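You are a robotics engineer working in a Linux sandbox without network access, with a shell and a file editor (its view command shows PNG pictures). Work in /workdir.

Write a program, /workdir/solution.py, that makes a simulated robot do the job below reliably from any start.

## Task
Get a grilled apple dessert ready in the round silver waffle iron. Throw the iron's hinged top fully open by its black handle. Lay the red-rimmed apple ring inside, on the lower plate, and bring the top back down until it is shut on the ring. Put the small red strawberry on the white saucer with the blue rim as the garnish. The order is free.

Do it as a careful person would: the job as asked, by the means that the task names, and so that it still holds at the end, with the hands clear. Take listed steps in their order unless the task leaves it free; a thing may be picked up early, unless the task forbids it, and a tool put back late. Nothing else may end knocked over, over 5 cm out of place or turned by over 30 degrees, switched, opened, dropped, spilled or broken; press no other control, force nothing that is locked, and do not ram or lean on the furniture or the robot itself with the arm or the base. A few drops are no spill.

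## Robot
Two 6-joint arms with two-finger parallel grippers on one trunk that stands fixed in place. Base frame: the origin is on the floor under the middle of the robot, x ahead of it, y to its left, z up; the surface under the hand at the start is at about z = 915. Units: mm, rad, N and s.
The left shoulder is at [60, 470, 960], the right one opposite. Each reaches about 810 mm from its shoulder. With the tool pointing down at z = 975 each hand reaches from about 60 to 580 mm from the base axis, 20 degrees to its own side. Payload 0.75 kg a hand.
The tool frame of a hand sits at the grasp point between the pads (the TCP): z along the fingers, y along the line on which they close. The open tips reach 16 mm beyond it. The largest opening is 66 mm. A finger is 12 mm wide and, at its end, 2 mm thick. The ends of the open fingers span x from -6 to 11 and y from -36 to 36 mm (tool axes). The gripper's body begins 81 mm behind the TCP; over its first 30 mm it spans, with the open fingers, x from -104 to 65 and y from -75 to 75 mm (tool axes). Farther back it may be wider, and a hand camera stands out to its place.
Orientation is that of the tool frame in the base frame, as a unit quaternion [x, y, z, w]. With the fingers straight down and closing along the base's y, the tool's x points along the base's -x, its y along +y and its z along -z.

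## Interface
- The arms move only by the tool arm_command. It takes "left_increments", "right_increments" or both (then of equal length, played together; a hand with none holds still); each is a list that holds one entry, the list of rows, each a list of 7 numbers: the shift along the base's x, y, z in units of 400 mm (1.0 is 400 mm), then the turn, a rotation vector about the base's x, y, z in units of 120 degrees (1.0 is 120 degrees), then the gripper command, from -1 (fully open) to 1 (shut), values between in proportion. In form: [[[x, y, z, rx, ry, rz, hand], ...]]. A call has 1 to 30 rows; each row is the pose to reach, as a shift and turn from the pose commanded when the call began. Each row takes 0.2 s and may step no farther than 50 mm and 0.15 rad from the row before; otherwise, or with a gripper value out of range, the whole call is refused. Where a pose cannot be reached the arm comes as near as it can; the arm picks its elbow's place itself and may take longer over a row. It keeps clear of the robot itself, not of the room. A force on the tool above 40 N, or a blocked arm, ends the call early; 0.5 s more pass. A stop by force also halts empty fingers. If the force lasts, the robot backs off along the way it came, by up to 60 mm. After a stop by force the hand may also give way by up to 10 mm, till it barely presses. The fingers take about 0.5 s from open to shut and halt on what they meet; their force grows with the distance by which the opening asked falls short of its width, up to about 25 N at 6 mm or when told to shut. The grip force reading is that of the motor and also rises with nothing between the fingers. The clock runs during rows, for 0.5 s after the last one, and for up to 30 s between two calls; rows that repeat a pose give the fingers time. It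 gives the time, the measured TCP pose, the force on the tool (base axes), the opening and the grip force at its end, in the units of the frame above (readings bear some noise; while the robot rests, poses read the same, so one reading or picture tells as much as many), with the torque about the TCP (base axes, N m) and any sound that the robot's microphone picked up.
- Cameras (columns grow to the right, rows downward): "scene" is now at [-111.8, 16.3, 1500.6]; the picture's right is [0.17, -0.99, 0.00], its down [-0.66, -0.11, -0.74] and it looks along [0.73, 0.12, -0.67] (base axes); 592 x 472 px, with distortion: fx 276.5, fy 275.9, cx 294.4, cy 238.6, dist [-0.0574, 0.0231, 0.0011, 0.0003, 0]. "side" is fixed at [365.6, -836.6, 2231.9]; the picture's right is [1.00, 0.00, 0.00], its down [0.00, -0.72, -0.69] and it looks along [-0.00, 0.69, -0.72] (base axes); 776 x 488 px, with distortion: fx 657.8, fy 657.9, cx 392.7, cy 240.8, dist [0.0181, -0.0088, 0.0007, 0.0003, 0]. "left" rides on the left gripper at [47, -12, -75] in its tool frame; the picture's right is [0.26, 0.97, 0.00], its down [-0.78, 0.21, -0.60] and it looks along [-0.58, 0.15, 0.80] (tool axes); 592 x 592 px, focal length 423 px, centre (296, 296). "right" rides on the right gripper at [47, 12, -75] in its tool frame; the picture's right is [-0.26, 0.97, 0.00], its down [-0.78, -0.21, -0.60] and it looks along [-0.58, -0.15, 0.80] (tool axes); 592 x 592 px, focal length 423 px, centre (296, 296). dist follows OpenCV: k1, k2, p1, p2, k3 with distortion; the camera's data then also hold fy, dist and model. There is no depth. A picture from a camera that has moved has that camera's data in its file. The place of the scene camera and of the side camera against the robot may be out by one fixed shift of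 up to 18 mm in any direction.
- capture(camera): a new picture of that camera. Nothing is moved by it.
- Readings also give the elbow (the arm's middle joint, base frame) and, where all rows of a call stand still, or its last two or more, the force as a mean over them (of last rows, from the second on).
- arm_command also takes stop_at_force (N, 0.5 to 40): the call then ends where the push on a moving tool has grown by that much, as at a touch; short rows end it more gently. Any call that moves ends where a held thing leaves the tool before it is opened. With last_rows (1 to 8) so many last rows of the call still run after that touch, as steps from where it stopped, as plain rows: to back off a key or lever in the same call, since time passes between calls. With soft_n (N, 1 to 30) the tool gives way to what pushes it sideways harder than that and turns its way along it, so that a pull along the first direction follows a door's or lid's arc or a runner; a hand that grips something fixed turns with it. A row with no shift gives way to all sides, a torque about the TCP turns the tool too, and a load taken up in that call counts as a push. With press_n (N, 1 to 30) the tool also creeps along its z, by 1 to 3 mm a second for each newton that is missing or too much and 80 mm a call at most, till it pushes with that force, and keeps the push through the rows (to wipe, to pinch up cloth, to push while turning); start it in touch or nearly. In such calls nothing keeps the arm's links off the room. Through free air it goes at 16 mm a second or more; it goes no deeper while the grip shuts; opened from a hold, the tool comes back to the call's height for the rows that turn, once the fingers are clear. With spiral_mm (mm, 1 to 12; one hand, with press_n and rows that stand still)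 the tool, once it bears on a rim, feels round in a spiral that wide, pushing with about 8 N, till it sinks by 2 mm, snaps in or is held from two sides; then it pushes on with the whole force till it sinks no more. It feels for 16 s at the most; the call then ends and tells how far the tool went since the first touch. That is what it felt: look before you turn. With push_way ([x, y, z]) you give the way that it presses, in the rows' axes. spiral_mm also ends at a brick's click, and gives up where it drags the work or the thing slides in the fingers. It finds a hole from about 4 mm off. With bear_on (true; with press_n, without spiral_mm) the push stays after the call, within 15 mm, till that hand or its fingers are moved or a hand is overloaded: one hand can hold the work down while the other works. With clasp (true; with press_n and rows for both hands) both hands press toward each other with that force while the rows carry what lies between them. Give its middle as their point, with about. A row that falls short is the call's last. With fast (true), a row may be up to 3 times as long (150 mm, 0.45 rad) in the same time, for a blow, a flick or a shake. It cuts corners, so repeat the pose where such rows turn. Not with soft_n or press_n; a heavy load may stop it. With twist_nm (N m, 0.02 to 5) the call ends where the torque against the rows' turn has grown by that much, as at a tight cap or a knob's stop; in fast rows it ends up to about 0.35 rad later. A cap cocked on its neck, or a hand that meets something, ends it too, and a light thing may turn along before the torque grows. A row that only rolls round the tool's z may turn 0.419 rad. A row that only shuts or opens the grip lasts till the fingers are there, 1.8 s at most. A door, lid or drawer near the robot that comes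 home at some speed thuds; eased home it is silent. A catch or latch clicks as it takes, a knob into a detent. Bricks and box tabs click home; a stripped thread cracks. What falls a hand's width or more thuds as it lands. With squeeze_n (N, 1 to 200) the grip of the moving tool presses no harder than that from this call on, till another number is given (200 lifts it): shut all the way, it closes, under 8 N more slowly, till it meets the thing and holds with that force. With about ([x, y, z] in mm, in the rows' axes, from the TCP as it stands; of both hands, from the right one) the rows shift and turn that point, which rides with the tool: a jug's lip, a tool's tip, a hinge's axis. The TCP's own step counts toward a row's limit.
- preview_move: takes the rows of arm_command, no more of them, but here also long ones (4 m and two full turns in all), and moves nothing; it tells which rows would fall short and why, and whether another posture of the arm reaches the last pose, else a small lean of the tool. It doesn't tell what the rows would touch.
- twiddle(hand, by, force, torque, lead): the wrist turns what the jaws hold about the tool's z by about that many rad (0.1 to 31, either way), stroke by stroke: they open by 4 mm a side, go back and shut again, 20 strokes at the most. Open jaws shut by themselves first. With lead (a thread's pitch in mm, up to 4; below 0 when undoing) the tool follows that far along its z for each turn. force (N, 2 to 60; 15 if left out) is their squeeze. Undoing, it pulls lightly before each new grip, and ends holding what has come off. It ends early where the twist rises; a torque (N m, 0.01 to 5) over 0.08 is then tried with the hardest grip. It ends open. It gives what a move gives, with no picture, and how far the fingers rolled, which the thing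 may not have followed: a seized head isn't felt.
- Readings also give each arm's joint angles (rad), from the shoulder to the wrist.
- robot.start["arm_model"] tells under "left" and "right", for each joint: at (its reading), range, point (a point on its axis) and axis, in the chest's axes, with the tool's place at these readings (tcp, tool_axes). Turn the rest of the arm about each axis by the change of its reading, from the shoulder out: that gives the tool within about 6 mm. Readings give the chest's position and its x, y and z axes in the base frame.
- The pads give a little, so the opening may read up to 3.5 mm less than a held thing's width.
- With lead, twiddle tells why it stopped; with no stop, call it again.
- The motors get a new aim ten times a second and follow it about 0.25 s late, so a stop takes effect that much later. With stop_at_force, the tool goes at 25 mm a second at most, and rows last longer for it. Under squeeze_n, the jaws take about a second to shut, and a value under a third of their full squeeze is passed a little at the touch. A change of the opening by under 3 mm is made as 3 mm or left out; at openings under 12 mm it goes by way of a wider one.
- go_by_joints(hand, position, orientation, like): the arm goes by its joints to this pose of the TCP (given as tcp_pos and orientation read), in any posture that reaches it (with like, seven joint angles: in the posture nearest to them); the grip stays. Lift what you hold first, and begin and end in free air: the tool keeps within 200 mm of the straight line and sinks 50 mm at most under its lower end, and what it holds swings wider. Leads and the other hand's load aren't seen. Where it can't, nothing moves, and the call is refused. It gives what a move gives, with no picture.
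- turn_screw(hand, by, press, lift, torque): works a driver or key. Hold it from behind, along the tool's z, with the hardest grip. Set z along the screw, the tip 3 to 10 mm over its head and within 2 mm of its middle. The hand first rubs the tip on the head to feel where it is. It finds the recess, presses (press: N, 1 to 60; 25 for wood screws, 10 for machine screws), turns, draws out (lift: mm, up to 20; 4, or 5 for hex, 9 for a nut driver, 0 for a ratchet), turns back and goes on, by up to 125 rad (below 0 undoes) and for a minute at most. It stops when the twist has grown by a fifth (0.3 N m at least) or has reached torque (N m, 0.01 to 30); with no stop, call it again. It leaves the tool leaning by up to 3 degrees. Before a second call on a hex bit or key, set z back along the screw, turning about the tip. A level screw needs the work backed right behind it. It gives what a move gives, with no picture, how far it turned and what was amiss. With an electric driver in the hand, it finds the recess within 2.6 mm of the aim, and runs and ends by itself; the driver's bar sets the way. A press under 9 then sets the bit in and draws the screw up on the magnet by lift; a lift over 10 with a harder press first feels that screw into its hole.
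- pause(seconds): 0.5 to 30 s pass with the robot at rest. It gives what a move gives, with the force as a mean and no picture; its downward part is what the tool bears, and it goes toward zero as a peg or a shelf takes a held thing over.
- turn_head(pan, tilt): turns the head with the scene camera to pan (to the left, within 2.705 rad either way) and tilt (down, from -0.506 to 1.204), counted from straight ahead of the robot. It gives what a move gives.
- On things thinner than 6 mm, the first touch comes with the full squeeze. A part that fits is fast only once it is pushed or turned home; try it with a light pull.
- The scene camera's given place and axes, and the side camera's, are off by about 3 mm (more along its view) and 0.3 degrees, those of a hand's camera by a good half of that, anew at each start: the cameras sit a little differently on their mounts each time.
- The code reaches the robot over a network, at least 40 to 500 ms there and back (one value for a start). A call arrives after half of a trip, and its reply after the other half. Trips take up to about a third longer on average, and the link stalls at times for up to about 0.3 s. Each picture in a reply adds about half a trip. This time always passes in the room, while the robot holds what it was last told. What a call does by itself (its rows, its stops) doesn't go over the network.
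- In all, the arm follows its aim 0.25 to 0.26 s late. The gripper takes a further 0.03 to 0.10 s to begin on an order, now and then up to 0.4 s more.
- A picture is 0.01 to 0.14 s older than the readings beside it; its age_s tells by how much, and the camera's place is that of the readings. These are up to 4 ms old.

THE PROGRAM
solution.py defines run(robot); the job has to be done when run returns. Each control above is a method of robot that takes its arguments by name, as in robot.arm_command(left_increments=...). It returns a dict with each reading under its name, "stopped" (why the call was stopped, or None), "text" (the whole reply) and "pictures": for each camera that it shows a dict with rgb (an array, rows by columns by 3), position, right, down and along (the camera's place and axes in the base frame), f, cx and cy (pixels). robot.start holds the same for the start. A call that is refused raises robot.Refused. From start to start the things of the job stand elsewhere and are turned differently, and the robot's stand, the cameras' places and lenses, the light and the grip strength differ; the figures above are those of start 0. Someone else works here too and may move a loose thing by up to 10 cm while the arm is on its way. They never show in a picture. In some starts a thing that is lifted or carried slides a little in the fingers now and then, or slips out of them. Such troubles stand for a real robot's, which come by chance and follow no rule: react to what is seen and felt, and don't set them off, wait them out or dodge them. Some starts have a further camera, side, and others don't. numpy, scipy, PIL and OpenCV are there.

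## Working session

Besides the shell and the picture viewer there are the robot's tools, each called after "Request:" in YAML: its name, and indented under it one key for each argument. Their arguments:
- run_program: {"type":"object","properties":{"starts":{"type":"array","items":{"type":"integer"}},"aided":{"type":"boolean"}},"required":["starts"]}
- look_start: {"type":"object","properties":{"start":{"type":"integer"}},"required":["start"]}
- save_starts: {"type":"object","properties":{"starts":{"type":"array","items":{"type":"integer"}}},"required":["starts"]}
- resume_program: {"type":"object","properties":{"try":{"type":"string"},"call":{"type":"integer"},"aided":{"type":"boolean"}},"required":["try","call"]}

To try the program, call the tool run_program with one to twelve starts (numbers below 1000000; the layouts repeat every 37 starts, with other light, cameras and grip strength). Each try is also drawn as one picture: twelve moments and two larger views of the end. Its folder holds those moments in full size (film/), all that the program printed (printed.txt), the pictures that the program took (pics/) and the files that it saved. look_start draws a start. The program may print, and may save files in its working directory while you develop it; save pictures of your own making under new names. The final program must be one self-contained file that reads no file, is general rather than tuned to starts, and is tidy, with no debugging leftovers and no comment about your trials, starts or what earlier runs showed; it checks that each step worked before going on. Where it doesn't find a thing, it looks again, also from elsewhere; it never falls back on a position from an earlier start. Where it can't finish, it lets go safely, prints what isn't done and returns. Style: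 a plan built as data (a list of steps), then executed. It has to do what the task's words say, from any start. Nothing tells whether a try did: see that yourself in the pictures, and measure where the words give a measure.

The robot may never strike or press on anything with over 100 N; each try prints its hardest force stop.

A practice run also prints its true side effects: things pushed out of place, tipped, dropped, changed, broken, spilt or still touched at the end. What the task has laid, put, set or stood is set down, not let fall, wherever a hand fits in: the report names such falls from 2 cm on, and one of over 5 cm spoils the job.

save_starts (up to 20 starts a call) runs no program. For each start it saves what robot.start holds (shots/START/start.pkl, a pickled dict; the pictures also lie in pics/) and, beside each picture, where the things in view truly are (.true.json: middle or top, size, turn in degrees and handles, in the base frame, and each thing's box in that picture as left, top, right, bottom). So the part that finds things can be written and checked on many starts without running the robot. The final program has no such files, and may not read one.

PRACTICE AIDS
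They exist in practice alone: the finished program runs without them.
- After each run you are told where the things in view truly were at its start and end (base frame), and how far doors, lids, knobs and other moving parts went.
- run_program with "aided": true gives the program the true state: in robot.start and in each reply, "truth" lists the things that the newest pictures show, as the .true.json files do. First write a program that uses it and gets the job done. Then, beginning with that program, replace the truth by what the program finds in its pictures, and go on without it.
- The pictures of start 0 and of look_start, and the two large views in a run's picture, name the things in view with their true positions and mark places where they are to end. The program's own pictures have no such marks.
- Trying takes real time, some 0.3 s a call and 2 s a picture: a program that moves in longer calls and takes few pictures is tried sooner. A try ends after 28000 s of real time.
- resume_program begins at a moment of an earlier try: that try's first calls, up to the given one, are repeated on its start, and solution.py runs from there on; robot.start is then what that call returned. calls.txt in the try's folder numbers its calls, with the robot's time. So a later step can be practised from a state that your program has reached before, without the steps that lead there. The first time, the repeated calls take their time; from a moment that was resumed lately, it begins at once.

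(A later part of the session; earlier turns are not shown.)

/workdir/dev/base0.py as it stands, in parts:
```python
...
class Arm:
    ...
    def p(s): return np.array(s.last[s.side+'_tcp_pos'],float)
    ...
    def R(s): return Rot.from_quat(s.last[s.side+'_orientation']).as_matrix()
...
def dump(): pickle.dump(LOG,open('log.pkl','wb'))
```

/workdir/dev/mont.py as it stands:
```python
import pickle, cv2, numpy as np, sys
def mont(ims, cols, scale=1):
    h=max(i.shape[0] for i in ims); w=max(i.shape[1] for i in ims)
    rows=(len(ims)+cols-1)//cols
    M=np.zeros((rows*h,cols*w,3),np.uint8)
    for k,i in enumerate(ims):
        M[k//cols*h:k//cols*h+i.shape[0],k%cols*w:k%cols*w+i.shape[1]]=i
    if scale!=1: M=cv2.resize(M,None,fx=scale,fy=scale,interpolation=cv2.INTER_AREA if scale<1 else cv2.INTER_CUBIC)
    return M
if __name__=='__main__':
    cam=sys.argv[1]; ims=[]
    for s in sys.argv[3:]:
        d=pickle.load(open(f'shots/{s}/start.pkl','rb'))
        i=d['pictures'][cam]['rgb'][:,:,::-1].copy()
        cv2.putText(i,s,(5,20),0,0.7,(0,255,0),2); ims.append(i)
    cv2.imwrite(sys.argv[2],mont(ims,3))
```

View /workdir/dev/m1.png

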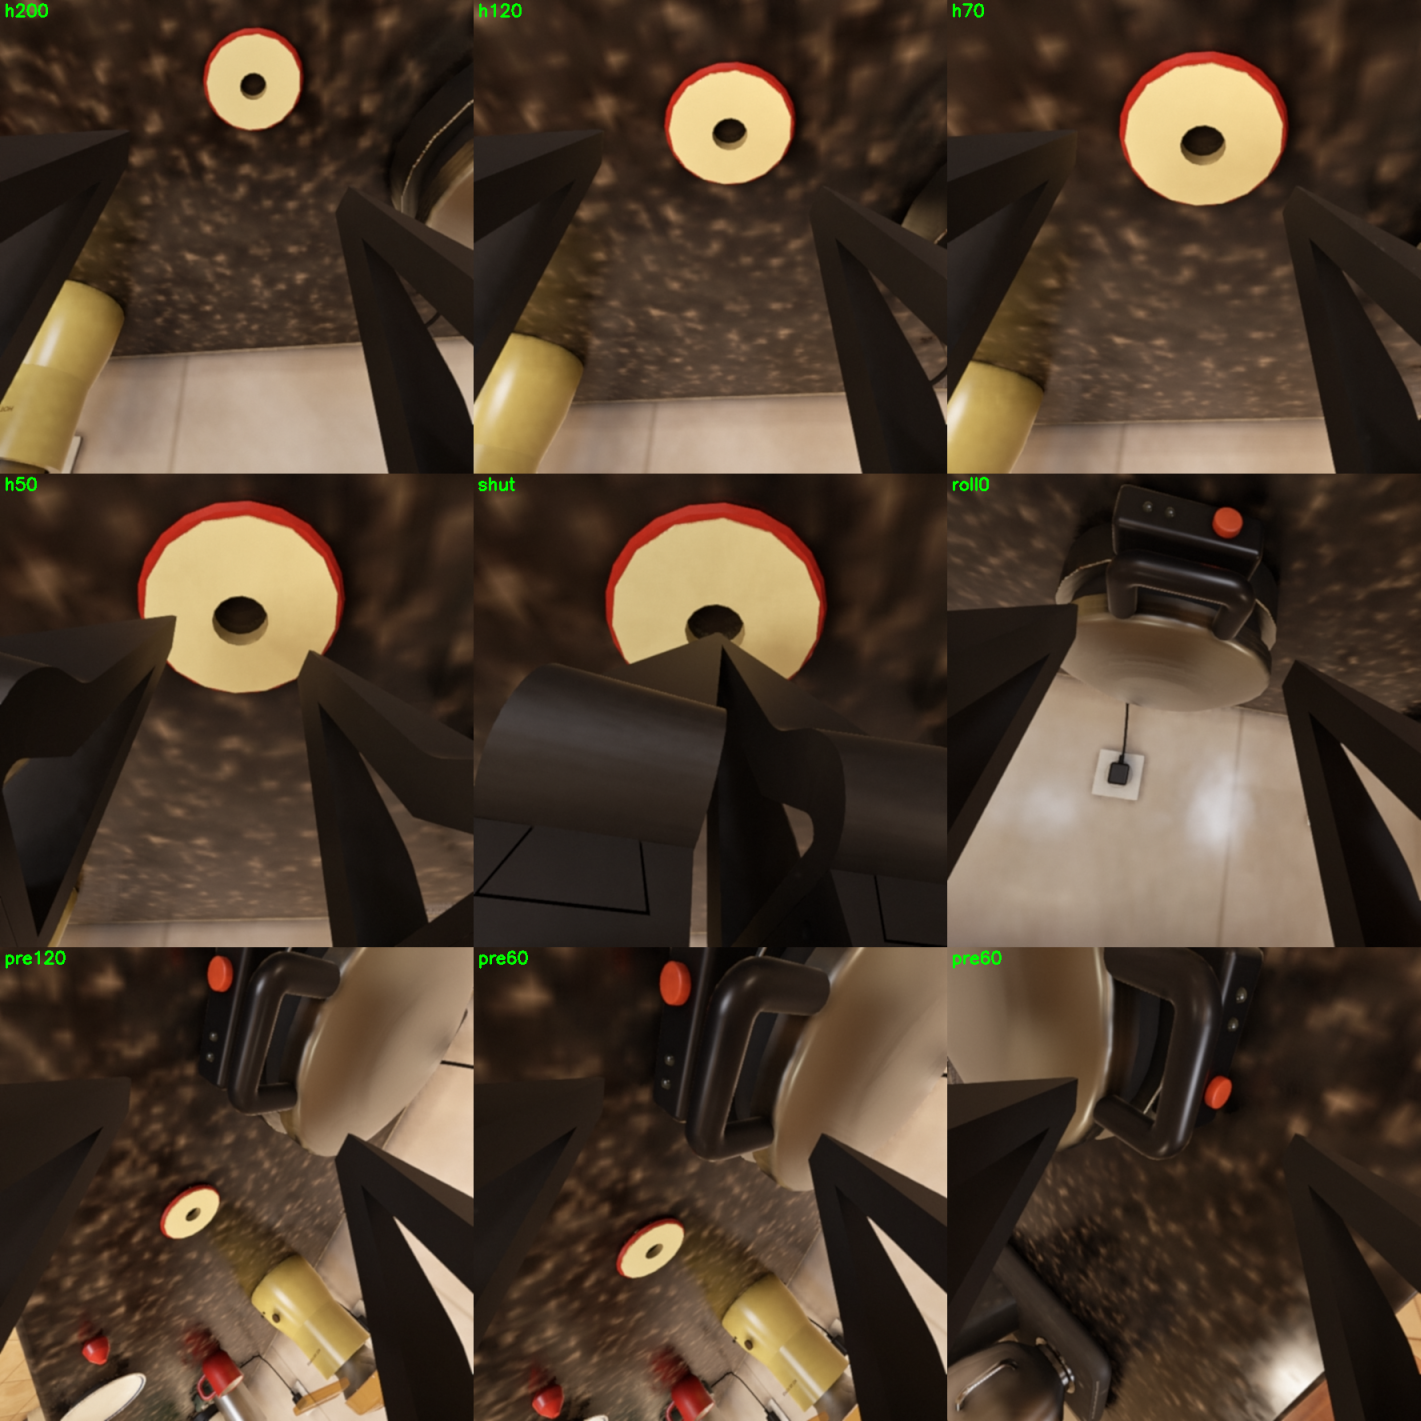

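```bash
cd /workdir; cat > dev/cam.py <<'E'
import numpy as np, cv2, pickle, json
from scipy.spatial.transform import Rotation as Rot
from scipy.optimize import least_squares
class Cam:
    def __init__(s,p):
        s.rgb=p['rgb']; s.p=np.array(p['position'],float)
        s.R=Rot.from_matrix(np.array([p['right'],p['down'],p['along']],float).T).as_matrix()
        s.K=np.array([[p['f'],0,p['cx']],[0,p.get('fy',p['f']),p['cy']],[0,0,1.]])
        s.d=np.array(p.get('dist',[0]*5),float)
    def proj(s,P):
        P=np.asarray(P,float); c=(P-s.p)@s.R
        x=c[...,0]/c[...,2]; y=c[...,1]/c[...,2]; r2=x*x+y*y; k1,k2,p1,p2,k3=s.d
        k=1+r2*(k1+r2*(k2+r2*k3))
        u=x*k+2*p1*x*y+p2*(r2+2*x*x); v=y*k+p1*(r2+2*y*y)+2*p2*x*y
        return np.stack([u*s.K[0,0]+s.K[0,2],v*s.K[1,1]+s.K[1,2]],-1)
    def rays(s,uv):
        n=cv2.undistortPoints(np.asarray(uv,float).reshape(-1,1,2),s.K,s.d).reshape(-1,2)
        return np.c_[n,np.ones(len(n))]@s.R.T
    def onplane(s,uv,z):
        r=s.rays(uv); return s.p+r*((z-s.p[2])/r[:,2])[:,None]
def load(s):
    d=pickle.load(open(f'/workdir/shots/{s}/start.pkl','rb'))
    T={c:{t['name']:t for t in json.load(open(f'/workdir/shots/{s}/pics/000_{c}.true.json'))['things']} for c in d['pictures']}
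    return d,T
E
cat > dev/a1.py <<'E'
from cam import *
np.set_printoptions(precision=1,suppress=True,linewidth=200)
import os
for s in range(0,40,2):
    d,T=load(s); c=Cam(d['pictures']['scene']); out=[]
    rgb=c.rgb.astype(float)
    for n,z in (('apple ring',922),('hulled strawberry',930),('china saucer',937),('waffle iron power button',940)):
        t=T['scene'][n]
        if 'box' not in t: out.append(None); continue
        b=t['box']; x0,y0=b[0]-5,b[1]-5; sub=rgb[y0:b[3]+6,x0:b[2]+6]
        m=(sub[...,0]>110) if n in('apple ring','china saucer') else ((sub[...,0]-sub[...,1])>55)
        ys,xs=np.nonzero(m)
        if len(xs)<3: out.append(None); continue
        P=c.onplane(np.c_[xs+x0,ys+y0],z); hull=cv2.convexHull(P[:,:2].astype(np.float32)); M=cv2.moments(hull)
        out.append(np.array([M['m10'],M['m01']])/M['m00']-t['centre'][:2])
    print(s,c.p,c.K[0,0],d['head pan, tilt'],*out)
L=pickle.load(open('../runs/003_start0/log.pkl','rb'))
print(L[2]['reply'].keys()); print(L[2]['reply']['text'][:600])
E
cd dev; python3 a1.py
```

```text
0 [-111.8   16.3 1500.6] 276.5 [0.169, 0.74] [16.4 10.5] [12.9  8.6] [16.4  8. ] [18.1 15.1]
2 [-107.1   15.  1509.5] 253.7 [0.15, 0.651] [6.5 9.1] [1.8 7.4] [7.3 5.5] [ 6.6 16.3]
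4 [-104.    18.5 1518.4] 255.7 [0.176, 0.564] [6.4 5.6] [3.6 4.5] [-4.1 11.8] [9.5 6.9]
6 [-103.6    2.7 1515. ] 241.5 [0.026, 0.597] [21.  -0.6] [19.9 -2.3] [14.6  4.5] [25.2  3.7]
8 [-109.2    5.2 1503. ] 295.4 [0.052, 0.716] [17.6  1.6] [10.5 -3.9] [17.4 -4. ] [20.3  8.2]
10 [-105.3   -9.4 1512. ] 300.3 [-0.091, 0.627] [3.9 4.8] [-1.5  6.7] [-3.  13.9] [ 2.1 13.4]
12 [-103.9   -1.3 1514.5] 258.8 [-0.014, 0.602] [ 9.4 -1.7] [ 5.3 -3.3] [ 9.4 -5.6] [9.1 3.1]
14 [-106.8   -1.1 1507.6] 280.7 [-0.01, 0.67] [0.5 9.4] [6.1 5.1] [10.6 -5.6] [ 6.8 13.9]
16 [-105.     2.1 1511.7] 272.0 [0.021, 0.63] [1.2 3.2] [-0.6 -0.2] [ 17.1 -23.4] [7.1 9.5]
18 [-105.6   14.7 1512.8] 276.9 [0.145, 0.618] [ 4.  -0.1] [-0.8 -2.8] [ 2.  -3.6] [8.1 4.3]
20 [-115.1   39.2 1506.9] 260.2 [0.403, 0.675] [-1.4 -9. ] [ 1.6 -6.6] [ 19.9 -15.2] None
22 [-115.8  -14.9 1493.6] 233.5 [-0.162, 0.813] [14.5  4. ] [13.7  2.9] [25.3 -7. ] [23.2 10.9]
24 [-109.8   13.4 1503.4] 259.8 [0.138, 0.712] [4.9 4.7] [-0.5  2.7] [ 4.4 -2.2] [ 5.8 12.8]
26 [-109.7   17.  1504.8] 280.2 [0.173, 0.698] [-3.3  4.1] [-2.2  8.2] [1.8 7.6] [1.6 9.7]
28 [-107.8    5.9 1505.8] 300.5 [0.059, 0.688] [0.9 0.9] [ 2.5 -1.1] [ 4.3 -4.2] [2.8 6.1]
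30 [-102.    -4.3 1519.8] 245.9 [-0.042, 0.55] [1.4 7.3] [0.4 6.7] [4.4 3.2] [3.4 9.1]
32 [-104.2   -0.3 1513.5] 304.3 [-0.003, 0.611] [4.2 7.1] [8.7 5.3] [14.1 -4.4] [12.4 11.8]
34 [-110.3   -0.1 1500.9] 313.0 [-0.002, 0.737] [13.8  1.2] [24.7 12.5] [25.  -3.2] [24.7 18. ]
36 [-105.6    7.6 1511. ] 290.3 [0.075, 0.635] [-0.5  9.1] [4.5 5.6] [6.8 3.2] [ 7.  14.8]
38 [-106.4    0.7 1508.5] 301.7 [0.007, 0.661] [4.1 1.3] [ 4. -2.] [ 4.1 -6.8] [11.   6.6]
dict_keys(['stopped', 'text', 'taken', 'truth', 'pictures'])
taken
```

```bash
cd /workdir/dev; cat > reg.py <<'E'
from cam import *
import copy
Z=915.
def finger_mask(cam,side,width):
    """True where fingers may be (hand picture)."""
    m=np.zeros(cam.rgb.shape[:2],np.uint8)
    s=(66-width)/66
    L=np.array([[-5,160+0*s],[170+135*s,150+40*s],[170+135*s,205+30*s],[20+300*s,500],[300*s,600],[-5,600]])
    Rr=np.array([[430-135*s,220-35*s],[600,310-60*s],[600,600],[475-200*s,600],[410-120*s,270-30*s]])
    for P in (L,Rr):
        if side=='right': P=np.c_[592-P[:,0],P[:,1]]
        cv2.fillPoly(m,[P.astype(np.int32)],1)
    return cv2.dilate(m,np.ones((15,15),np.uint8))>0
def ortho(cam,x0,y0,nx,ny,res,bad=None,maxd=1e9):
    X,Y=np.meshgrid(x0+res*np.arange(nx),y0+res*np.arange(ny),indexing='ij')
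    P=np.stack([X,Y,np.full_like(X,Z)],-1)
    c=(P-cam.p)@cam.R
    ok=(c[...,2]>20)&(np.hypot(c[...,0],c[...,1])<1.5*c[...,2])&(np.linalg.norm(c,axis=-1)<maxd)
    uv=cam.proj(P).astype(np.float32); uv[~ok]=-9
    g=cam.rgb.astype(np.float32).mean(2)
    mx=cam.rgb.max(2)
    good=(cv2.GaussianBlur(mx.astype(np.float32),(0,0),2)<135)
    good=cv2.erode(good.astype(np.uint8),np.ones((5,5),np.uint8))>0
    if bad is not None: good&=~bad
    g=np.log(g+10)
    sig=0.4*res*cam.K[0,0]/((cam.p[2]-Z)*1.4)
    if sig>0.6: g=cv2.GaussianBlur(g,(0,0),sig)
    im=cv2.remap(g,uv[...,0],uv[...,1],cv2.INTER_CUBIC)
    m=cv2.remap(good.astype(np.float32),uv[...,0],uv[...,1],cv2.INTER_LINEAR)>0.99
    return im,m&ok
def band(im,m,s1,s2):
    w=m.astype(np.float32)
    b=lambda a,s: cv2.GaussianBlur(a*w,(0,0),s)/(cv2.GaussianBlur(w,(0,0),s)+1e-4)
    d=b(im,s1)-b(im,s2)
    return (d/np.sqrt(b(d*d,2*s2)+1e-4)*w).astype(np.float32)
def matches(A,mA,B,half,search,stride):
    out=[]
    for i in range(half,A.shape[0]-half,stride):
        for j in range(half,A.shape[1]-half,stride):
            if mA[i-half:i+half+1,j-half:j+half+1].mean()<0.7: continue
            t=A[i-half:i+half+1,j-half:j+half+1]
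            i0=max(0,i-half-search); j0=max(0,j-half-search)
            W=B[i0:i+half+search+1,j0:j+half+search+1]
            if W.std()<0.2: continue
            r=cv2.matchTemplate(W,t,cv2.TM_CCORR)/(t*t).sum()
            e=np.sqrt(np.maximum(cv2.matchTemplate(W*W,np.ones_like(t),cv2.TM_CCORR)/(t*t).sum(),0.5)); r=r/e
            a,b=np.unravel_index(r.argmax(),r.shape)
            if not(0<a<r.shape[0]-1 and 0<b<r.shape[1]-1): continue
            f=lambda u,v,w:0.5*(u-w)/(u-2*v+w-1e-9)
            out.append([i,j,i0+half+a+f(*r[a-1:a+2,b]),j0+half+b+f(*r[a,b-1:b+2]),r[a,b]])
    return np.array(out).reshape(-1,5)
def moved(cam,v):
    c=copy.copy(cam); c.R=Rot.from_rotvec(v[:3]).as_matrix()@cam.R; c.p=cam.p+v[3:]; return c
def register(cam,B,x0,y0,res,bad=None,maxd=1e9,stages=((35,60),(30,12),(25,5),(25,4)),s1=1.5,s2=8,prior=(0.1,25)):
    c0=cam; v=np.zeros(6)
    for k,(half,search) in enumerate(stages):
        im,m=ortho(cam,x0,y0,*B.shape,res,bad,maxd); A=band(im,m,s1/res,s2/res)
        M=matches(A,m,B,int(half/res),int(search/res)+1,int(half*0.7/res))
        M=M[M[:,4]>0.4]
        if len(M)<6: return None,0,0
        pl=lambda a: np.c_[x0+res*a[:,0],y0+res*a[:,1],np.full(len(a),Z)]
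        uv=cam.proj(pl(M[:,:2])); Q=pl(M[:,2:4])
        if k==0:
            _,inl=cv2.estimateAffine2D(M[:,:2].astype(np.float32),M[:,2:4].astype(np.float32),ransacReprojThreshold=6/res)
            inl=inl.ravel()>0; uv=uv[inl]; Q=Q[inl]
        def f(v): return np.r_[((moved(c0,v).onplane(uv,Z)-Q)[:,:2]).ravel(),v[:3]/prior[0],v[3:]/prior[1]]
        v=least_squares(f,v,loss='soft_l1' if k==0 else 'cauchy',f_scale=1.0,x_scale=[.01]*3+[3]*3).x
        cam=moved(c0,v); e=np.linalg.norm(f(v)[:-6].reshape(-1,2),axis=1)
    return cam,int((e<1.5).sum()),np.median(e)
E
cat > mk_map.py <<'E'
from reg import *
np.set_printoptions(precision=2,suppress=True,linewidth=200)
# map frame: iron centre at (553,310)
x0,y0,res=250,-600,1.5; nx,ny=400,1000
cams=[]
for s in range(40):
    d,T=load(s); off=np.r_[np.array([553,310])-T['scene']['waffle iron']['centre'][:2],0]
    c=Cam(d['pictures']['scene']); c.p=c.p+off; cams.append((s,c,off,T['scene'],d))
def og(c):
    im,m=ortho(c,x0,y0,nx,ny,res); m[:12]=0; m[-25:]=0; return band(im,m,1,8/res),m
B,_=og(cams[28][1])
for it in range(2):
    S=np.zeros((nx,ny)); W=np.zeros((nx,ny)); fit=[]
    for s,c,off,T,d in cams:
        r,n,e=register(c,B,x0,y0,res,stages=((50,40),(40,6)),prior=(0.005,10))
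        if r is None: continue
        A,m=og(r); S+=A; W+=m; fit.append((s,r,off,T,c))
        if it==1: print(s,n,round(e,2),r.p-c.p,np.degrees(Rot.from_matrix(r.R@c.R.T).as_rotvec()))
    B=(S/np.maximum(W,8)).astype(np.float32); B/=np.sqrt(cv2.GaussianBlur(B*B,(0,0),12)+0.03)
src=[];dst=[]
for s,c,off,T,_ in fit:
    rgb=c.rgb.astype(float)
    for n,z in (('apple ring',921.5),('hulled strawberry',930)):
        t=T[n]
        if 'box' not in t: continue
        b=t['box']; a0,b0=b[0]-5,b[1]-5; sub=rgb[b0:b[3]+6,a0:b[2]+6]
        m=(sub[...,0]>110) if n=='apple ring' else ((sub[...,0]-sub[...,1])>55)
        ys,xs=np.nonzero(m)
        P=c.onplane(np.c_[xs+a0,ys+b0],z); M=cv2.moments(cv2.convexHull(P[:,:2].astype(np.float32)))
        src.append(np.array([M['m10'],M['m01']])/M['m00']); dst.append(np.array(t['centre'][:2])+off[:2])
A,inl=cv2.estimateAffinePartial2D(np.float32(src),np.float32(dst),ransacReprojThreshold=5); print(A,inl.sum(),(np.array(src)@A[:,:2].T+A[:,2]-dst).std(0))
print('mean shift',np.mean([r.p-c.p for s,r,o,T,c in fit],0),'mean rot',np.mean([np.degrees(Rot.from_matrix(r.R@c.R.T).as_rotvec()) for s,r,o,T,c in fit],0))
Ai=cv2.invertAffineTransform(A)
X,Y=np.meshgrid(x0+res*np.arange(nx),y0+res*np.arange(ny),indexing='ij'); P=np.stack([X,Y],-1)@Ai[:,:2].T+Ai[:,2]
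B=cv2.remap(B,((P[...,1]-y0)/res).astype(np.float32),((P[...,0]-x0)/res).astype(np.float32),cv2.INTER_CUBIC)
np.save('map.npy',B); cv2.imwrite('m1.png',np.clip(128+50*B,0,255).astype(np.uint8)[::-1,::-1])
E
time python3 mk_map.py
```

```text
0 671 0.23 [-17.03  -9.15   5.98] [-0.26  0.05  0.06]
1 825 0.18 [-1.04  0.89  0.3 ] [0.04 0.46 0.15]
2 819 0.2 [-3.01 -8.18 -3.56] [-0.19 -0.18  0.15]
3 620 0.23 [ 9.37 -3.2   1.63] [-0.03  0.07  0.17]
4 705 0.24 [-8.32 -6.04  8.87] [-0.28  0.18  0.37]
5 701 0.19 [-11.69   1.98   1.72] [-0.12 -0.03  0.36]
6 751 0.18 [-18.43   0.23   4.21] [-0.18  0.25  0.36]
7 737 0.24 [-14.92  -0.84   1.82] [0.14 0.16 0.29]
8 780 0.27 [-9.37 -0.2  -1.71] [-0.29  0.12  0.46]
9 754 0.2 [-4.67  4.87  3.69] [-0.36  0.04  0.6 ]
10 696 0.16 [-0.07 -6.89  0.43] [-0.09 -0.05 -0.02]
11 775 0.2 [-14.69   2.87   5.96] [-0.12  0.16  0.21]
12 766 0.32 [-5.55  3.84  2.49] [-0.17  0.13  0.02]
13 768 0.18 [ 5.93 -8.99 -4.7 ] [-0.13 -0.03  0.09]
14 758 0.18 [ 2.61 -7.91 -1.38] [-0.01  0.27  0.25]
15 740 0.16 [ -5.4 -12.5  -3.7] [-0.07  0.06  0.12]
16 694 0.2 [ 4.19 -2.04 -2.22] [-0.01  0.2   0.29]
17 690 0.17 [-5.95  8.45  1.06] [0.02 0.21 0.07]
18 704 0.3 [-1.57  4.11  3.89] [-0.56  0.11  0.35]
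19 708 0.26 [-3.01 -6.13  1.88] [-0.49 -0.3   0.4 ]
20 679 0.27 [-1.74  3.74  2.04] [0.05 0.03 0.19]
21 636 0.27 [-3.16  5.84  0.17] [ 0.01 -0.33  0.25]
22 724 0.19 [-13.97  -0.68  -1.78] [-0.56  0.07  0.33]
23 808 0.17 [-12.05   0.97   2.17] [ 0.1  -0.16  0.79]
24 812 0.24 [ 7.87 -2.2  -5.9 ] [-0.24  0.11  0.33]
25 687 0.26 [-2.33 -7.06  1.76] [-0.18 -0.31  0.21]
26 707 0.21 [ -5.86 -11.27   4.08] [ 0.04 -0.2   0.2 ]
27 848 0.22 [ 3.5  -4.07 -1.06] [-0.44  0.02  0.16]
28 822 0.17 [ 0.47 -0.04  0.5 ] [0.   0.05 0.  ]
29 775 0.19 [-12.72  -3.94   2.42] [-0.12  0.22  0.74]
30 719 0.22 [-8.58 -5.49  2.77] [-0.11 -0.35  0.1 ]
31 718 0.34 [ -6.21 -11.8    5.86] [-0.24 -0.08 -0.03]
32 724 0.16 [-7.05 -8.92  0.1 ] [-0.04  0.    0.41]
33 790 0.19 [ 0.06 -8.13  0.18] [-0.03 -0.15  0.22]
34 730 0.21 [ -9.46 -13.16  -3.51] [0.31 0.43 0.28]
35 738 0.17 [-9.14 -0.75  1.68] [-0.21  0.12  0.21]
36 813 0.17 [-1.82 -9.64 -1.97] [ 0.01 -0.07  0.17]
37 666 0.16 [  4.01 -10.75   2.71] [-0.19  0.18  0.14]
38 804 0.2 [ 0.52 -1.46  0.55] [-0.11  0.27  0.46]
39 807 0.25 [-5.77 -5.3   3.02] [-0.27  0.08 -0.22]
[[ 0.98 -0.    5.81]
 [ 0.    0.98 -0.14]] 69 [2.44 1.79]
mean shift [-4.65 -3.47  1.06] mean rot [-0.13  0.05  0.24]
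real	1m58.489s
user	1m59.924s
sys	0m2.476s
```

```bash
cd /workdir/dev; cat > gt.py <<'E'
from reg import *
np.set_printoptions(precision=1,suppress=True,linewidth=200)
MAP=np.load('/workdir/dev/map.npy')
def gt(pic,side,width,ironc):
    off=np.r_[np.array([553,310])-np.array(ironc[:2]),0]
    c=Cam(pic); c.p=c.p+off
    bad=finger_mask(c,side,width) if side in('left','right') else None
    r,n,e=register(c,MAP,250,-600,1.5,bad,maxd=600 if bad is not None else 1e9,stages=((35,60),(30,12),(25,5),(25,4)),s1=2.0)
    if r is None: return None,0,0
    r.p=r.p-off
    return r,n,e
def toolerr(pic,true,tcp):
    c=Cam(pic); E=true.R@c.R.T
    return np.degrees(Rot.from_matrix(E).as_rotvec()), true.p+E@(np.array(tcp)-c.p)-tcp
E
cat > a2.py <<'E'
from gt import *
L=pickle.load(open('../runs/003_start0/log.pkl','rb'))
for e in L[1:]:
    for c,p in e['reply'].get('pictures',{}).items():
        if c!='left': continue
        pv=e['prev']
        r,n,er=gt(p,c,pv['left_width'],[553,510])
        if r is None: print(e['tag'],'fail'); continue
        print(e['tag'],n,round(er,2),'read',pv['left_tcp_pos'],'rot/pos err',*toolerr(p,r,pv['left_tcp_pos']),'cam',r.p-p['position'])
for s in range(0,14):
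    d,T=load(s); o=[]
    for c in ('left','right','scene'):
        r,n,er=gt(d['pictures'][c],c,66,T['scene']['waffle iron']['centre'])
        if r is not None: o+=[c,n,*toolerr(d['pictures'][c],r,d[c+'_tcp_pos'] if c!='scene' else d['pictures'][c]['position'])]
    print(s,*o)
E
time python3 a2.py
```

```text
h200 363 0.19 read [408.5, 298.7, 1117.7] rot/pos err [ 0.8  0.1 -1.8] [2.3 0.7 0.6] cam [2.8 1.6 0.9]
h120 311 0.3 read [413.3, 295.9, 1037.0] rot/pos err [ 0.7  0.1 -1.8] [2.4 1.2 0.6] cam [3.  2.2 0.9]
h70 263 0.37 read [430.6, 293.5, 992.2] rot/pos err [ 0.8  0.1 -1.9] [2.3 1.2 0.5] cam [2.9 2.2 0.8]
h50 143 0.3 read [446.8, 297.0, 966.4] rot/pos err [ 0.7  0.2 -1.9] [1.6 1.4 1.1] cam [2.3 2.4 1.5]
h50b 142 0.33 read [449.3, 296.0, 963.4] rot/pos err [ 0.7  0.2 -1.9] [1.9 1.4 1.2] cam [2.5 2.4 1.6]
y+ 144 0.32 read [450.1, 326.0, 957.4] rot/pos err [ 0.7  0.2 -1.8] [1.  1.1 1.3] cam [1.8 2.2 1.7]
y0 142 0.29 read [447.4, 299.2, 966.9] rot/pos err [ 0.8  0.2 -1.9] [2.  1.4 1.3] cam [2.6 2.5 1.7]
y- 146 0.31 read [447.7, 269.3, 965.7] rot/pos err [ 0.8  0.2 -1.9] [1.5 1.9 1.5] cam [2.2 2.9 1.9]
y0 139 0.43 read [449.9, 295.1, 956.8] rot/pos err [ 0.7  0.3 -1.9] [1.5 1.3 1.1] cam [2.2 2.3 1.5]
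shut fail
up 379 0.21 read [395.6, 296.0, 1103.3] rot/pos err [ 0.7  0.2 -1.8] [2.4 1.  0.5] cam [3.  1.9 0.8]
roll0 160 0.23 read [330.6, 509.5, 1087.4] rot/pos err [ 1.3  0.2 -1.5] [ 1.2 -1.  -1.5] cam [ 1.1  0.5 -1.4]
pre120 405 0.23 read [327.9, 510.3, 1085.8] rot/pos err [ 1.3  0.3 -1.5] [ 0.6 -0.8 -0.7] cam [ 2.  -0.5  0.6]
pre60 402 0.31 read [365.1, 509.6, 1047.4] rot/pos err [ 1.3  0.3 -1.5] [ 0.3 -0.6 -0.6] cam [ 1.9 -0.3  0.8]
roll0 159 0.23 read [330.6, 510.2, 1086.3] rot/pos err [ 1.3  0.2 -1.5] [ 0.9 -1.  -1.7] cam [ 0.8  0.5 -1.6]
pre120 441 0.19 read [328.8, 510.4, 1084.7] rot/pos err [ 1.2  0.5 -1.5] [ 1.  -1.  -0.8] cam [ 0.3 -1.5 -1.5]
pre60 417 0.22 read [366.1, 509.4, 1047.8] rot/pos err [ 1.3  0.5 -1.5] [ 0.9 -1.2 -0.3] cam [ 0.1 -1.7 -1.1]
0 left 227 [ 0.1  0.3 -1.8] [ 1.5 -0.7  0.1] right 58 [ 1.2 -2.4  2.1] [7.  2.2 0.5] scene 1849 [-0.3  0.1  0.1] [-8.7 -6.1 -4. ]
1 left 399 [-2.   1.  -1.4] [ 1.2 -4.4  0.1] right 238 [-0.8 -0.2 -0.5] [ 3.7 -1.4  1. ] scene 2226 [0.  0.5 0.2] [ 7.   0.6 -9.5]
2 left 438 [ 4.9  1.1 -3.8] [ 1.4  3.8 -3.6] right 322 [2.9 1.4 2.4] [5.8 5.  0.9] scene 2210 [-0.2 -0.2  0.2] [  4.9  -8.5 -13.5]
3 left 346 [-0.6  1.9  1.7] [ 2.5 -0.2  0.4] scene 1723 [-0.   0.1  0.2] [17.4  0.8 -8.5]
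4 left 315 [ 1.2 -0.7 -0.4] [ 0.3 -0.5 -1.7] right 199 [ 0.8 -1.1 -1.4] [5.2 4.3 0.3] scene 1969 [-0.3  0.2  0.4] [ 0.5 -5.5 -1.4]
5 left 474 [ 0.3 -0.5 -1.8] [-4.7 -1.   0.7] right 371 [ 4.3 -1.1  2.2] [ 6.3  4.3 -2.7] scene 1917 [-0.1 -0.   0.4] [-3.6  0.3 -8.3]
6 left 457 [-1.6 -1.  -0.5] [-0.1 -2.2 -1.1] right 364 [ 0.9 -1.3  3.2] [6.2 3.7 0.7] scene 2063 [-0.2  0.3  0.4] [-10.2  -0.9  -5.9]
7 left 312 [ 0.8 -1.2 -3. ] [2.  0.3 0.8] right 200 [1.9 2.1 1. ] [ 5.6 -0.5  0.8] scene 2057 [0.1 0.2 0.3] [-5.8 -0.3 -8. ]
8 left 399 [-6.   0.5  0.8] [ 2.2 -9.3 -3.1] right 248 [-0.4 -0.8 -3.3] [ 6.9 -0.4 -1.2] scene 2098 [-0.3  0.1  0.5] [ -1.3  -0.5 -11.5]
9 left 465 [0.4 2.6 0.3] [-1.3 -1.5  0.5] right 341 [-2.3  0.9 -1.3] [ 3.9 -2.   0.8] scene 2071 [-0.4  0.1  0.6] [ 3.2  3.5 -6.5]
10 left 476 [1.4 0.5 1.2] [-3.8  1.1  1.4] right 308 [ 0.1  0.4 -2.2] [ 6.1  1.4 -1. ] scene 1951 [-0.1 -0.  -0. ] [ 7.9 -7.7 -9.5]
11 left 419 [ 2.6 -2.4 -5.1] [ 1.3  0.1 -1.1] right 281 [-2.5  1.1  2.4] [ 6.3 -1.2 -0.3] scene 2118 [-0.1  0.2  0.2] [-6.5  2.6 -4.1]
12 left 396 [-3.3 -2.  -1.8] [-0.4 -5.   0.7] right 248 [-1.6 -0.2 -0.1] [ 2.9 -1.1  4.8] scene 2063 [-0.2  0.2  0. ] [ 2.5  3.7 -7.5]
13 left 410 [-2.8 -1.6 -0.3] [ 1.  -3.9 -1.3] right 252 [-5.   0.7  2.6] [ 5.5 -4.2  1.5] scene 2124 [-0.1 -0.   0.1] [ 13.8  -9.3 -14.6]
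real	1m33.991s
user	1m38.663s
sys	0m1.826s
```

```bash
cd /workdir/dev; cat > kin.py <<'E'
import numpy as np
from scipy.spatial.transform import Rotation as Rot
J6=[0,1,3,4,5,6]
class Kin:
    def __init__(s,start,side):
        m=start['arm_model'][side]; c=np.array(start['chest position'])
        s.q0=np.array(m['at'])[J6]; s.lim=np.array(m['range'])[J6]
        s.pt=np.array(m['point'])[J6]+c; a=np.array(m['axis'])[J6]; s.ax=a/np.linalg.norm(a,axis=1)[:,None]
        s.tcp=np.array(m['tcp'])+c; s.R0=Rot.from_matrix(np.array(m['tool_axes']).T).as_matrix()
    def fk(s,q,jac=False):
        R=np.eye(3); t=np.zeros(3); A=[];P=[]
        Rs=Rot.from_rotvec(s.ax*(q-s.q0)[:,None]).as_matrix()
        for i in range(6):
            A.append(R@s.ax[i]); P.append(R@s.pt[i]+t)
            t=t+R@(s.pt[i]-Rs[i]@s.pt[i]); R=R@Rs[i]
        p=R@s.tcp+t
        if jac:
            A=np.array(A); return p,R@s.R0,np.r_[np.cross(A,p-np.array(P)).T,A.T]
        return p,R@s.R0
    def ik(s,p,R,q):
        q=np.array(q,float)
        for _ in range(40):
            pp,RR,J=s.fk(q,True); e=np.r_[p-pp,200*Rot.from_matrix(R@RR.T).as_rotvec()]
            if np.linalg.norm(e)<0.01: break
            J[3:]*=200; d=np.linalg.solve(J.T@J+4*np.eye(6),J.T@e); q=np.clip(q+d*min(1,0.4/abs(d).max()),*s.lim.T)
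        return q,np.linalg.norm(e)
E
cat > a3.py <<'E'
from kin import *
import pickle
np.set_printoptions(precision=1,suppress=True,linewidth=200)
L=pickle.load(open('../runs/003_start0/log.pkl','rb'))
K=Kin(L[0]['reply'],'left'); qp=K.q0
for e in L[1:]:
    r=e['reply']
    if 'left_tcp_pos' not in r: continue
    q=np.array(r['left_joint angles'])[J6]
    qc,_=K.ik(e['cp'],e['cR'],q)
    p,R=K.fk(q)
    print('%-11s'%e['tag'],'dcmd',(qc-qp)*1000,'lag',(q-qc)*1000,'fkerr',p-r['left_tcp_pos']); qp=qc
E
python3 a3.py
```

```text
above       dcmd [ 462.8  353.2 -221.5   -8.3 -313.    42.1] lag [ -2.9 -13.2  19.9   4.8   2.2   1.5] fkerr [-0.2 -0.2 -0.2]
            dcmd [  -0.   -14.9  285.9   -0.3 -271.     2.2] lag [-2.9  5.7  1.   5.  -0.8 -1.6] fkerr [ 0.1  0.1 -0.6]
            dcmd [ -23.6   83.7   64.6    4.  -148.5  -23.7] lag [  8.8 -12.    4.4   1.   -2.4   4.1] fkerr [-0.2 -0.5  0.4]
            dcmd [-21.5  74.1 -29.6   4.  -44.5 -22.7] lag [ 4.2 -9.1 20.  -0.   2.1  0.9] fkerr [-0.1 -0.2 -0. ]
(2, 0, 0)   dcmd [-2.   5.8 -7.9  0.4  2.1 -2.2] lag [ 4.3 -9.9 22.9 -0.4 -2.   0. ] fkerr [ 0.  -0.1 -0.2]
(2, 0, 0)   dcmd [-2.   5.8 -8.   0.4  2.2 -2.2] lag [ 2.3 -8.7 19.9 -0.8 -4.2 -1.8] fkerr [ 0.2 -0.   0.3]
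(2, 0, 0)   dcmd [-2.   5.8 -8.   0.4  2.2 -2.1] lag [ 1.3 -8.5 20.   0.8 -6.4 -1.7] fkerr [ 0.1  0.3 -0.4]
(2, 0, 0)   dcmd [-2.   5.8 -8.1  0.4  2.3 -2.1] lag [ 3.3 -9.3 19.   0.4 -5.7 -0.6] fkerr [ 0.  -0.4  0.2]
(-2, 0, 0)  dcmd [ 2.  -5.8  8.1 -0.4 -2.3  2.1] lag [ 1.3 -1.5  9.   0.8 -3.4 -2.7] fkerr [ 0.2 -0.5  0.3]
(-2, 0, 0)  dcmd [ 2.  -5.8  8.  -0.4 -2.2  2.1] lag [-0.7  4.3  2.9  1.2 -1.2 -4.8] fkerr [-0.1 -0.4 -0.2]
(-2, 0, 0)  dcmd [ 2.  -5.8  8.  -0.4 -2.2  2.2] lag [-2.7 10.1  1.9  1.6  1.  -7. ] fkerr [-0.3 -0.5 -0.1]
(-2, 0, 0)  dcmd [ 2.  -5.8  7.9 -0.4 -2.1  2.2] lag [-2.8 15.9  4.   2.  -1.9 -8.1] fkerr [-0.3 -0.3 -0.3]
(-2, 0, 0)  dcmd [ 2.1 -5.8  7.9 -0.4 -2.1  2.2] lag [-3.8 21.7  7.1  2.4 -4.8 -8.3] fkerr [-0.2  0.1 -0.7]
(0, 2, 0)   dcmd [-4.7 -2.6  3.5  0.9 -0.9 -5. ] lag [ 0.8 24.2  5.7  1.5 -5.8 -3.4] fkerr [ 0.1 -0.1 -0.5]
(0, 2, 0)   dcmd [-4.7 -2.5  3.4  0.9 -0.9 -5. ] lag [ 2.5 24.8  5.2  0.6 -4.9 -0.4] fkerr [0.1 0.2 0.6]
(0, 2, 0)   dcmd [-4.7 -2.5  3.4  0.9 -0.9 -5. ] lag [ 3.2 25.3  5.9 -0.3 -4.1 -0.4] fkerr [-0.1 -0.1 -0.2]
(0, 2, 0)   dcmd [-4.7 -2.5  3.3  0.9 -0.9 -5. ] lag [ 2.9 24.7  7.5 -1.2 -4.2 -0.3] fkerr [-0.2 -0.  -0.8]
(0, 2, 0)   dcmd [-4.7 -2.4  3.3  0.9 -0.8 -5.1] lag [ 2.6 25.2  6.2 -2.1 -5.4  0.7] fkerr [-0.1  0.4  0.1]
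(0, -2, 0)  dcmd [ 4.7  2.4 -3.3 -0.9  0.8  5.1] lag [-0.1 22.7 10.5 -0.2 -6.2 -4.3] fkerr [-0.5 -0.4 -0.2]
(0, -2, 0)  dcmd [ 4.7  2.5 -3.3 -0.9  0.9  5. ] lag [ 0.2 20.3 13.9  0.7 -7.1 -3.4] fkerr [-0.4 -0.3 -0.4]
(0, -2, 0)  dcmd [ 4.7  2.5 -3.4 -0.9  0.9  5. ] lag [-1.5 17.8 17.2  1.6 -7.9 -3.4] fkerr [-0.3  0.1 -0.4]
(0, -2, 0)  dcmd [ 4.7  2.5 -3.4 -0.9  0.9  5. ] lag [-0.2 13.2 19.7  2.5 -8.8 -5.4] fkerr [-0.3 -0.4  0.4]
(0, -2, 0)  dcmd [ 4.7  2.6 -3.5 -0.9  0.9  5. ] lag [-1.8 10.7 23.1  2.4 -9.8 -6.3] fkerr [-0.2  0.2  0.1]
(0, 0, 2)   dcmd [ 0.  -1.8 -4.5  0.   6.3 -0. ] lag [ -1.8  12.5  25.7   2.4 -16.   -4.3] fkerr [0.5 0.2 0.1]
(0, 0, 2)   dcmd [ 0.  -1.7 -4.6  0.   6.3 -0. ] lag [ -1.8  14.2  30.2   2.4 -15.3  -4.3] fkerr [-0.   0.3 -0.2]
(0, 0, 2)   dcmd [ 0.  -1.7 -4.6  0.   6.3 -0. ] lag [  0.2  15.9  27.8   2.4 -14.6  -4.3] fkerr [-0.3 -0.2 -0.4]
(0, 0, 2)   dcmd [-0.  -1.6 -4.7  0.   6.3 -0. ] lag [  0.2  15.5  27.5   2.4 -12.9  -4.3] fkerr [-0.2  0.2 -0. ]
(0, 0, 2)   dcmd [ 0.  -1.6 -4.7  0.   6.3 -0. ] lag [  0.2  17.1  28.2   2.4 -13.2  -4.3] fkerr [ 0.  -0.1  0.3]
(0, 0, 2)   dcmd [ 0.  -1.6 -4.7  0.   6.3 -0. ] lag [  0.2  18.7  30.9   2.4 -14.6  -4.3] fkerr [-0.1 -0.3 -0. ]
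(0, 0, -2)  dcmd [-0.   1.6  4.7 -0.  -6.3  0. ] lag [ 0.2 17.1 23.2  2.4 -8.2 -4.3] fkerr [-0.2 -0.2  0. ]
(0, 0, -2)  dcmd [-0.   1.6  4.7 -0.  -6.3  0. ] lag [ 2.2 15.5 18.5  2.4 -3.9 -3.3] fkerr [-0.5 -0.6 -0.2]
(0, 0, -2)  dcmd [-0.   1.6  4.7 -0.  -6.3  0. ] lag [ 2.2 12.9 13.8  2.4 -6.6 -3.3] fkerr [-0.1 -0.7  0.3]
(0, 0, -2)  dcmd [-0.   1.7  4.6 -0.  -6.3  0. ] lag [ 2.2 11.2  9.2  2.4 -5.3 -3.3] fkerr [-0.1 -0.6  0.2]
(0, 0, -2)  dcmd [-0.   1.7  4.6 -0.  -6.3  0. ] lag [ 2.2  9.5  6.7  2.4 -2.  -3.3] fkerr [-0.5 -0.4 -0.3]
(0, 0, -2)  dcmd [ 0.   1.8  4.5 -0.  -6.3  0. ] lag [ 2.2  7.7  7.1  2.4 -4.8 -3.3] fkerr [-0.3 -0.6 -0.3]
hold        dcmd [ 0. -0.  0. -0. -0.  0.] lag [ 2.2  7.7  9.1  2.4 -6.8 -3.3] fkerr [ 0.1 -0.7 -0.4]
            dcmd [-71.8 -35.3  47.4  13.8 -11.7 -76.8] lag [-0.1 23.   6.7 -1.5 -3.  -3.5] fkerr [-0.2  0.7  0. ]
            dcmd [ 71.8  35.3 -47.4 -13.8  11.7  76.8] lag [ -4.8 -12.3  24.1   3.4 -11.8  -8.3] fkerr [ 0. -0. -0.]
            dcmd [ 67.5  41.6 -57.5 -12.8  16.3  71.8] lag [ -4.3 -11.9  27.6   3.2 -16.1  -8.2] fkerr [-0.1 -0.   0.1]
            dcmd [-67.5 -41.6  57.5  12.8 -16.3 -71.8] lag [ 3.2 24.7  5.1 -1.6 -2.8  0.7] fkerr [-0.1  0.3  0.1]
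            dcmd [ 0. -0.  0. -0. -0.  0.] lag [ 3.2 22.7  9.1  0.4 -6.8 -1.3] fkerr [-0.2 -0.1 -0. ]
            dcmd [  69.2 -198.4 -256.   -11.9  454.8   67.9] lag [ -5.   24.1  20.2   2.3  -9.6 -10.3] fkerr [0.3 0.1 0.3]
            dcmd [-763.4 -672.6  795.2  227.2 -616.7 -408. ] lag [ 3.4  7.7 -1.   0.1  3.1 -7.3] fkerr [ 0.  -0.3 -0.5]
            dcmd [    1.1    -0.3     0.3    -1.5    -1.2 -1569.1] lag [-18.7   6.   -0.3  22.6  20.3 -24.2] fkerr [0.  0.1 0. ]
            dcmd [  56.7  148.5   70.9   -5.5 -226.4   12.8] lag [-16.3 -11.5  -8.2  26.1  30.7 -29.9] fkerr [-0.3  0.2 -0.4]
            dcmd [ -56.7 -148.5  -70.9    5.5  226.4  -12.8] lag [-22.7  27.    3.7  27.6  13.3 -35.2] fkerr [ 0.   0.2 -0.2]
            dcmd [  -1.1    0.3   -0.3    1.5    1.2 1569.1] lag [ -7.6   7.7   2.   10.1   0.1 -19.3] fkerr [0.  0.5 0. ]
            dcmd [  -0.6   -0.4    0.6    1.7   -0.6 1569.3] lag [ 16.1   6.1   1.4 -31.6   3.7  31.4] fkerr [0.4 0.1 0.5]
            dcmd [  57.   148.6   70.9   -5.1 -226.5   12.2] lag [ 15.  -13.4  -8.5 -36.5  14.2  40.2] fkerr [ 0.2 -0.1  0.2]
            dcmd [ -57.  -148.6  -70.9    5.1  226.5  -12.2] lag [ 16.1  18.1   8.4 -29.6  -1.3  29.4] fkerr [ 0.   0.1 -0.2]
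```

```bash
cd /workdir/dev; cat > a4.py <<'E'
from gt import *
from mont import mont
L=pickle.load(open('../runs/003_start0/log.pkl','rb'))
cams=[]
for e in L[1:]:
    p=e['reply'].get('pictures',{}).get('left')
    if p is not None and e['tag'] in('pre120','pre60','roll0'):
        r,n,er=gt(p,'left',66,[553,510]); cams.append(r)
d,T=load(0); cams.append(gt(d['pictures']['left'],'left',66,[553,510])[0])
pickle.dump(cams,open('ironcams.pkl','wb'))
E
python3 a4.py; cat > a5.py <<'E'
from gt import *
from mont import mont
cams=pickle.load(open('ironcams.pkl','rb'))
a=np.linspace(0,2*np.pi,100)
def circ(x,y,z,r): return np.c_[x+r*np.cos(a),y+r*np.sin(a),z+0*a]
ims=[]
for c in [cams[k] for k in (0,2,5,6)]:
    im=np.clip(255*(c.rgb[:,:,::-1]/255.)**0.6,0,255).astype(np.uint8).copy()
    def dr(P,col): 
        for u in c.proj(P): cv2.circle(im,tuple(int(round(x)) for x in u),1,col,-1)
    dr(circ(555,510,1005,100),(0,255,0))
    dr(np.linspace([407,475,997],[407,545,997],15),(0,255,255))
    dr(np.linspace([407,475,997],[457,475,997],11),(0,255,255))
    dr(np.linspace([407,545,997],[457,545,997],11),(0,255,255))
    dr(np.array([[418,532,940.]]),(255,0,0))
    dr(np.c_[418+0*a,532+9*np.cos(a),940+9*np.sin(a)][::8],(255,0,0))
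    ims.append(im)
cv2.imwrite('m1.png',mont(ims,2,1.2))
E
python3 a5.py
```

```text
(no output)
```

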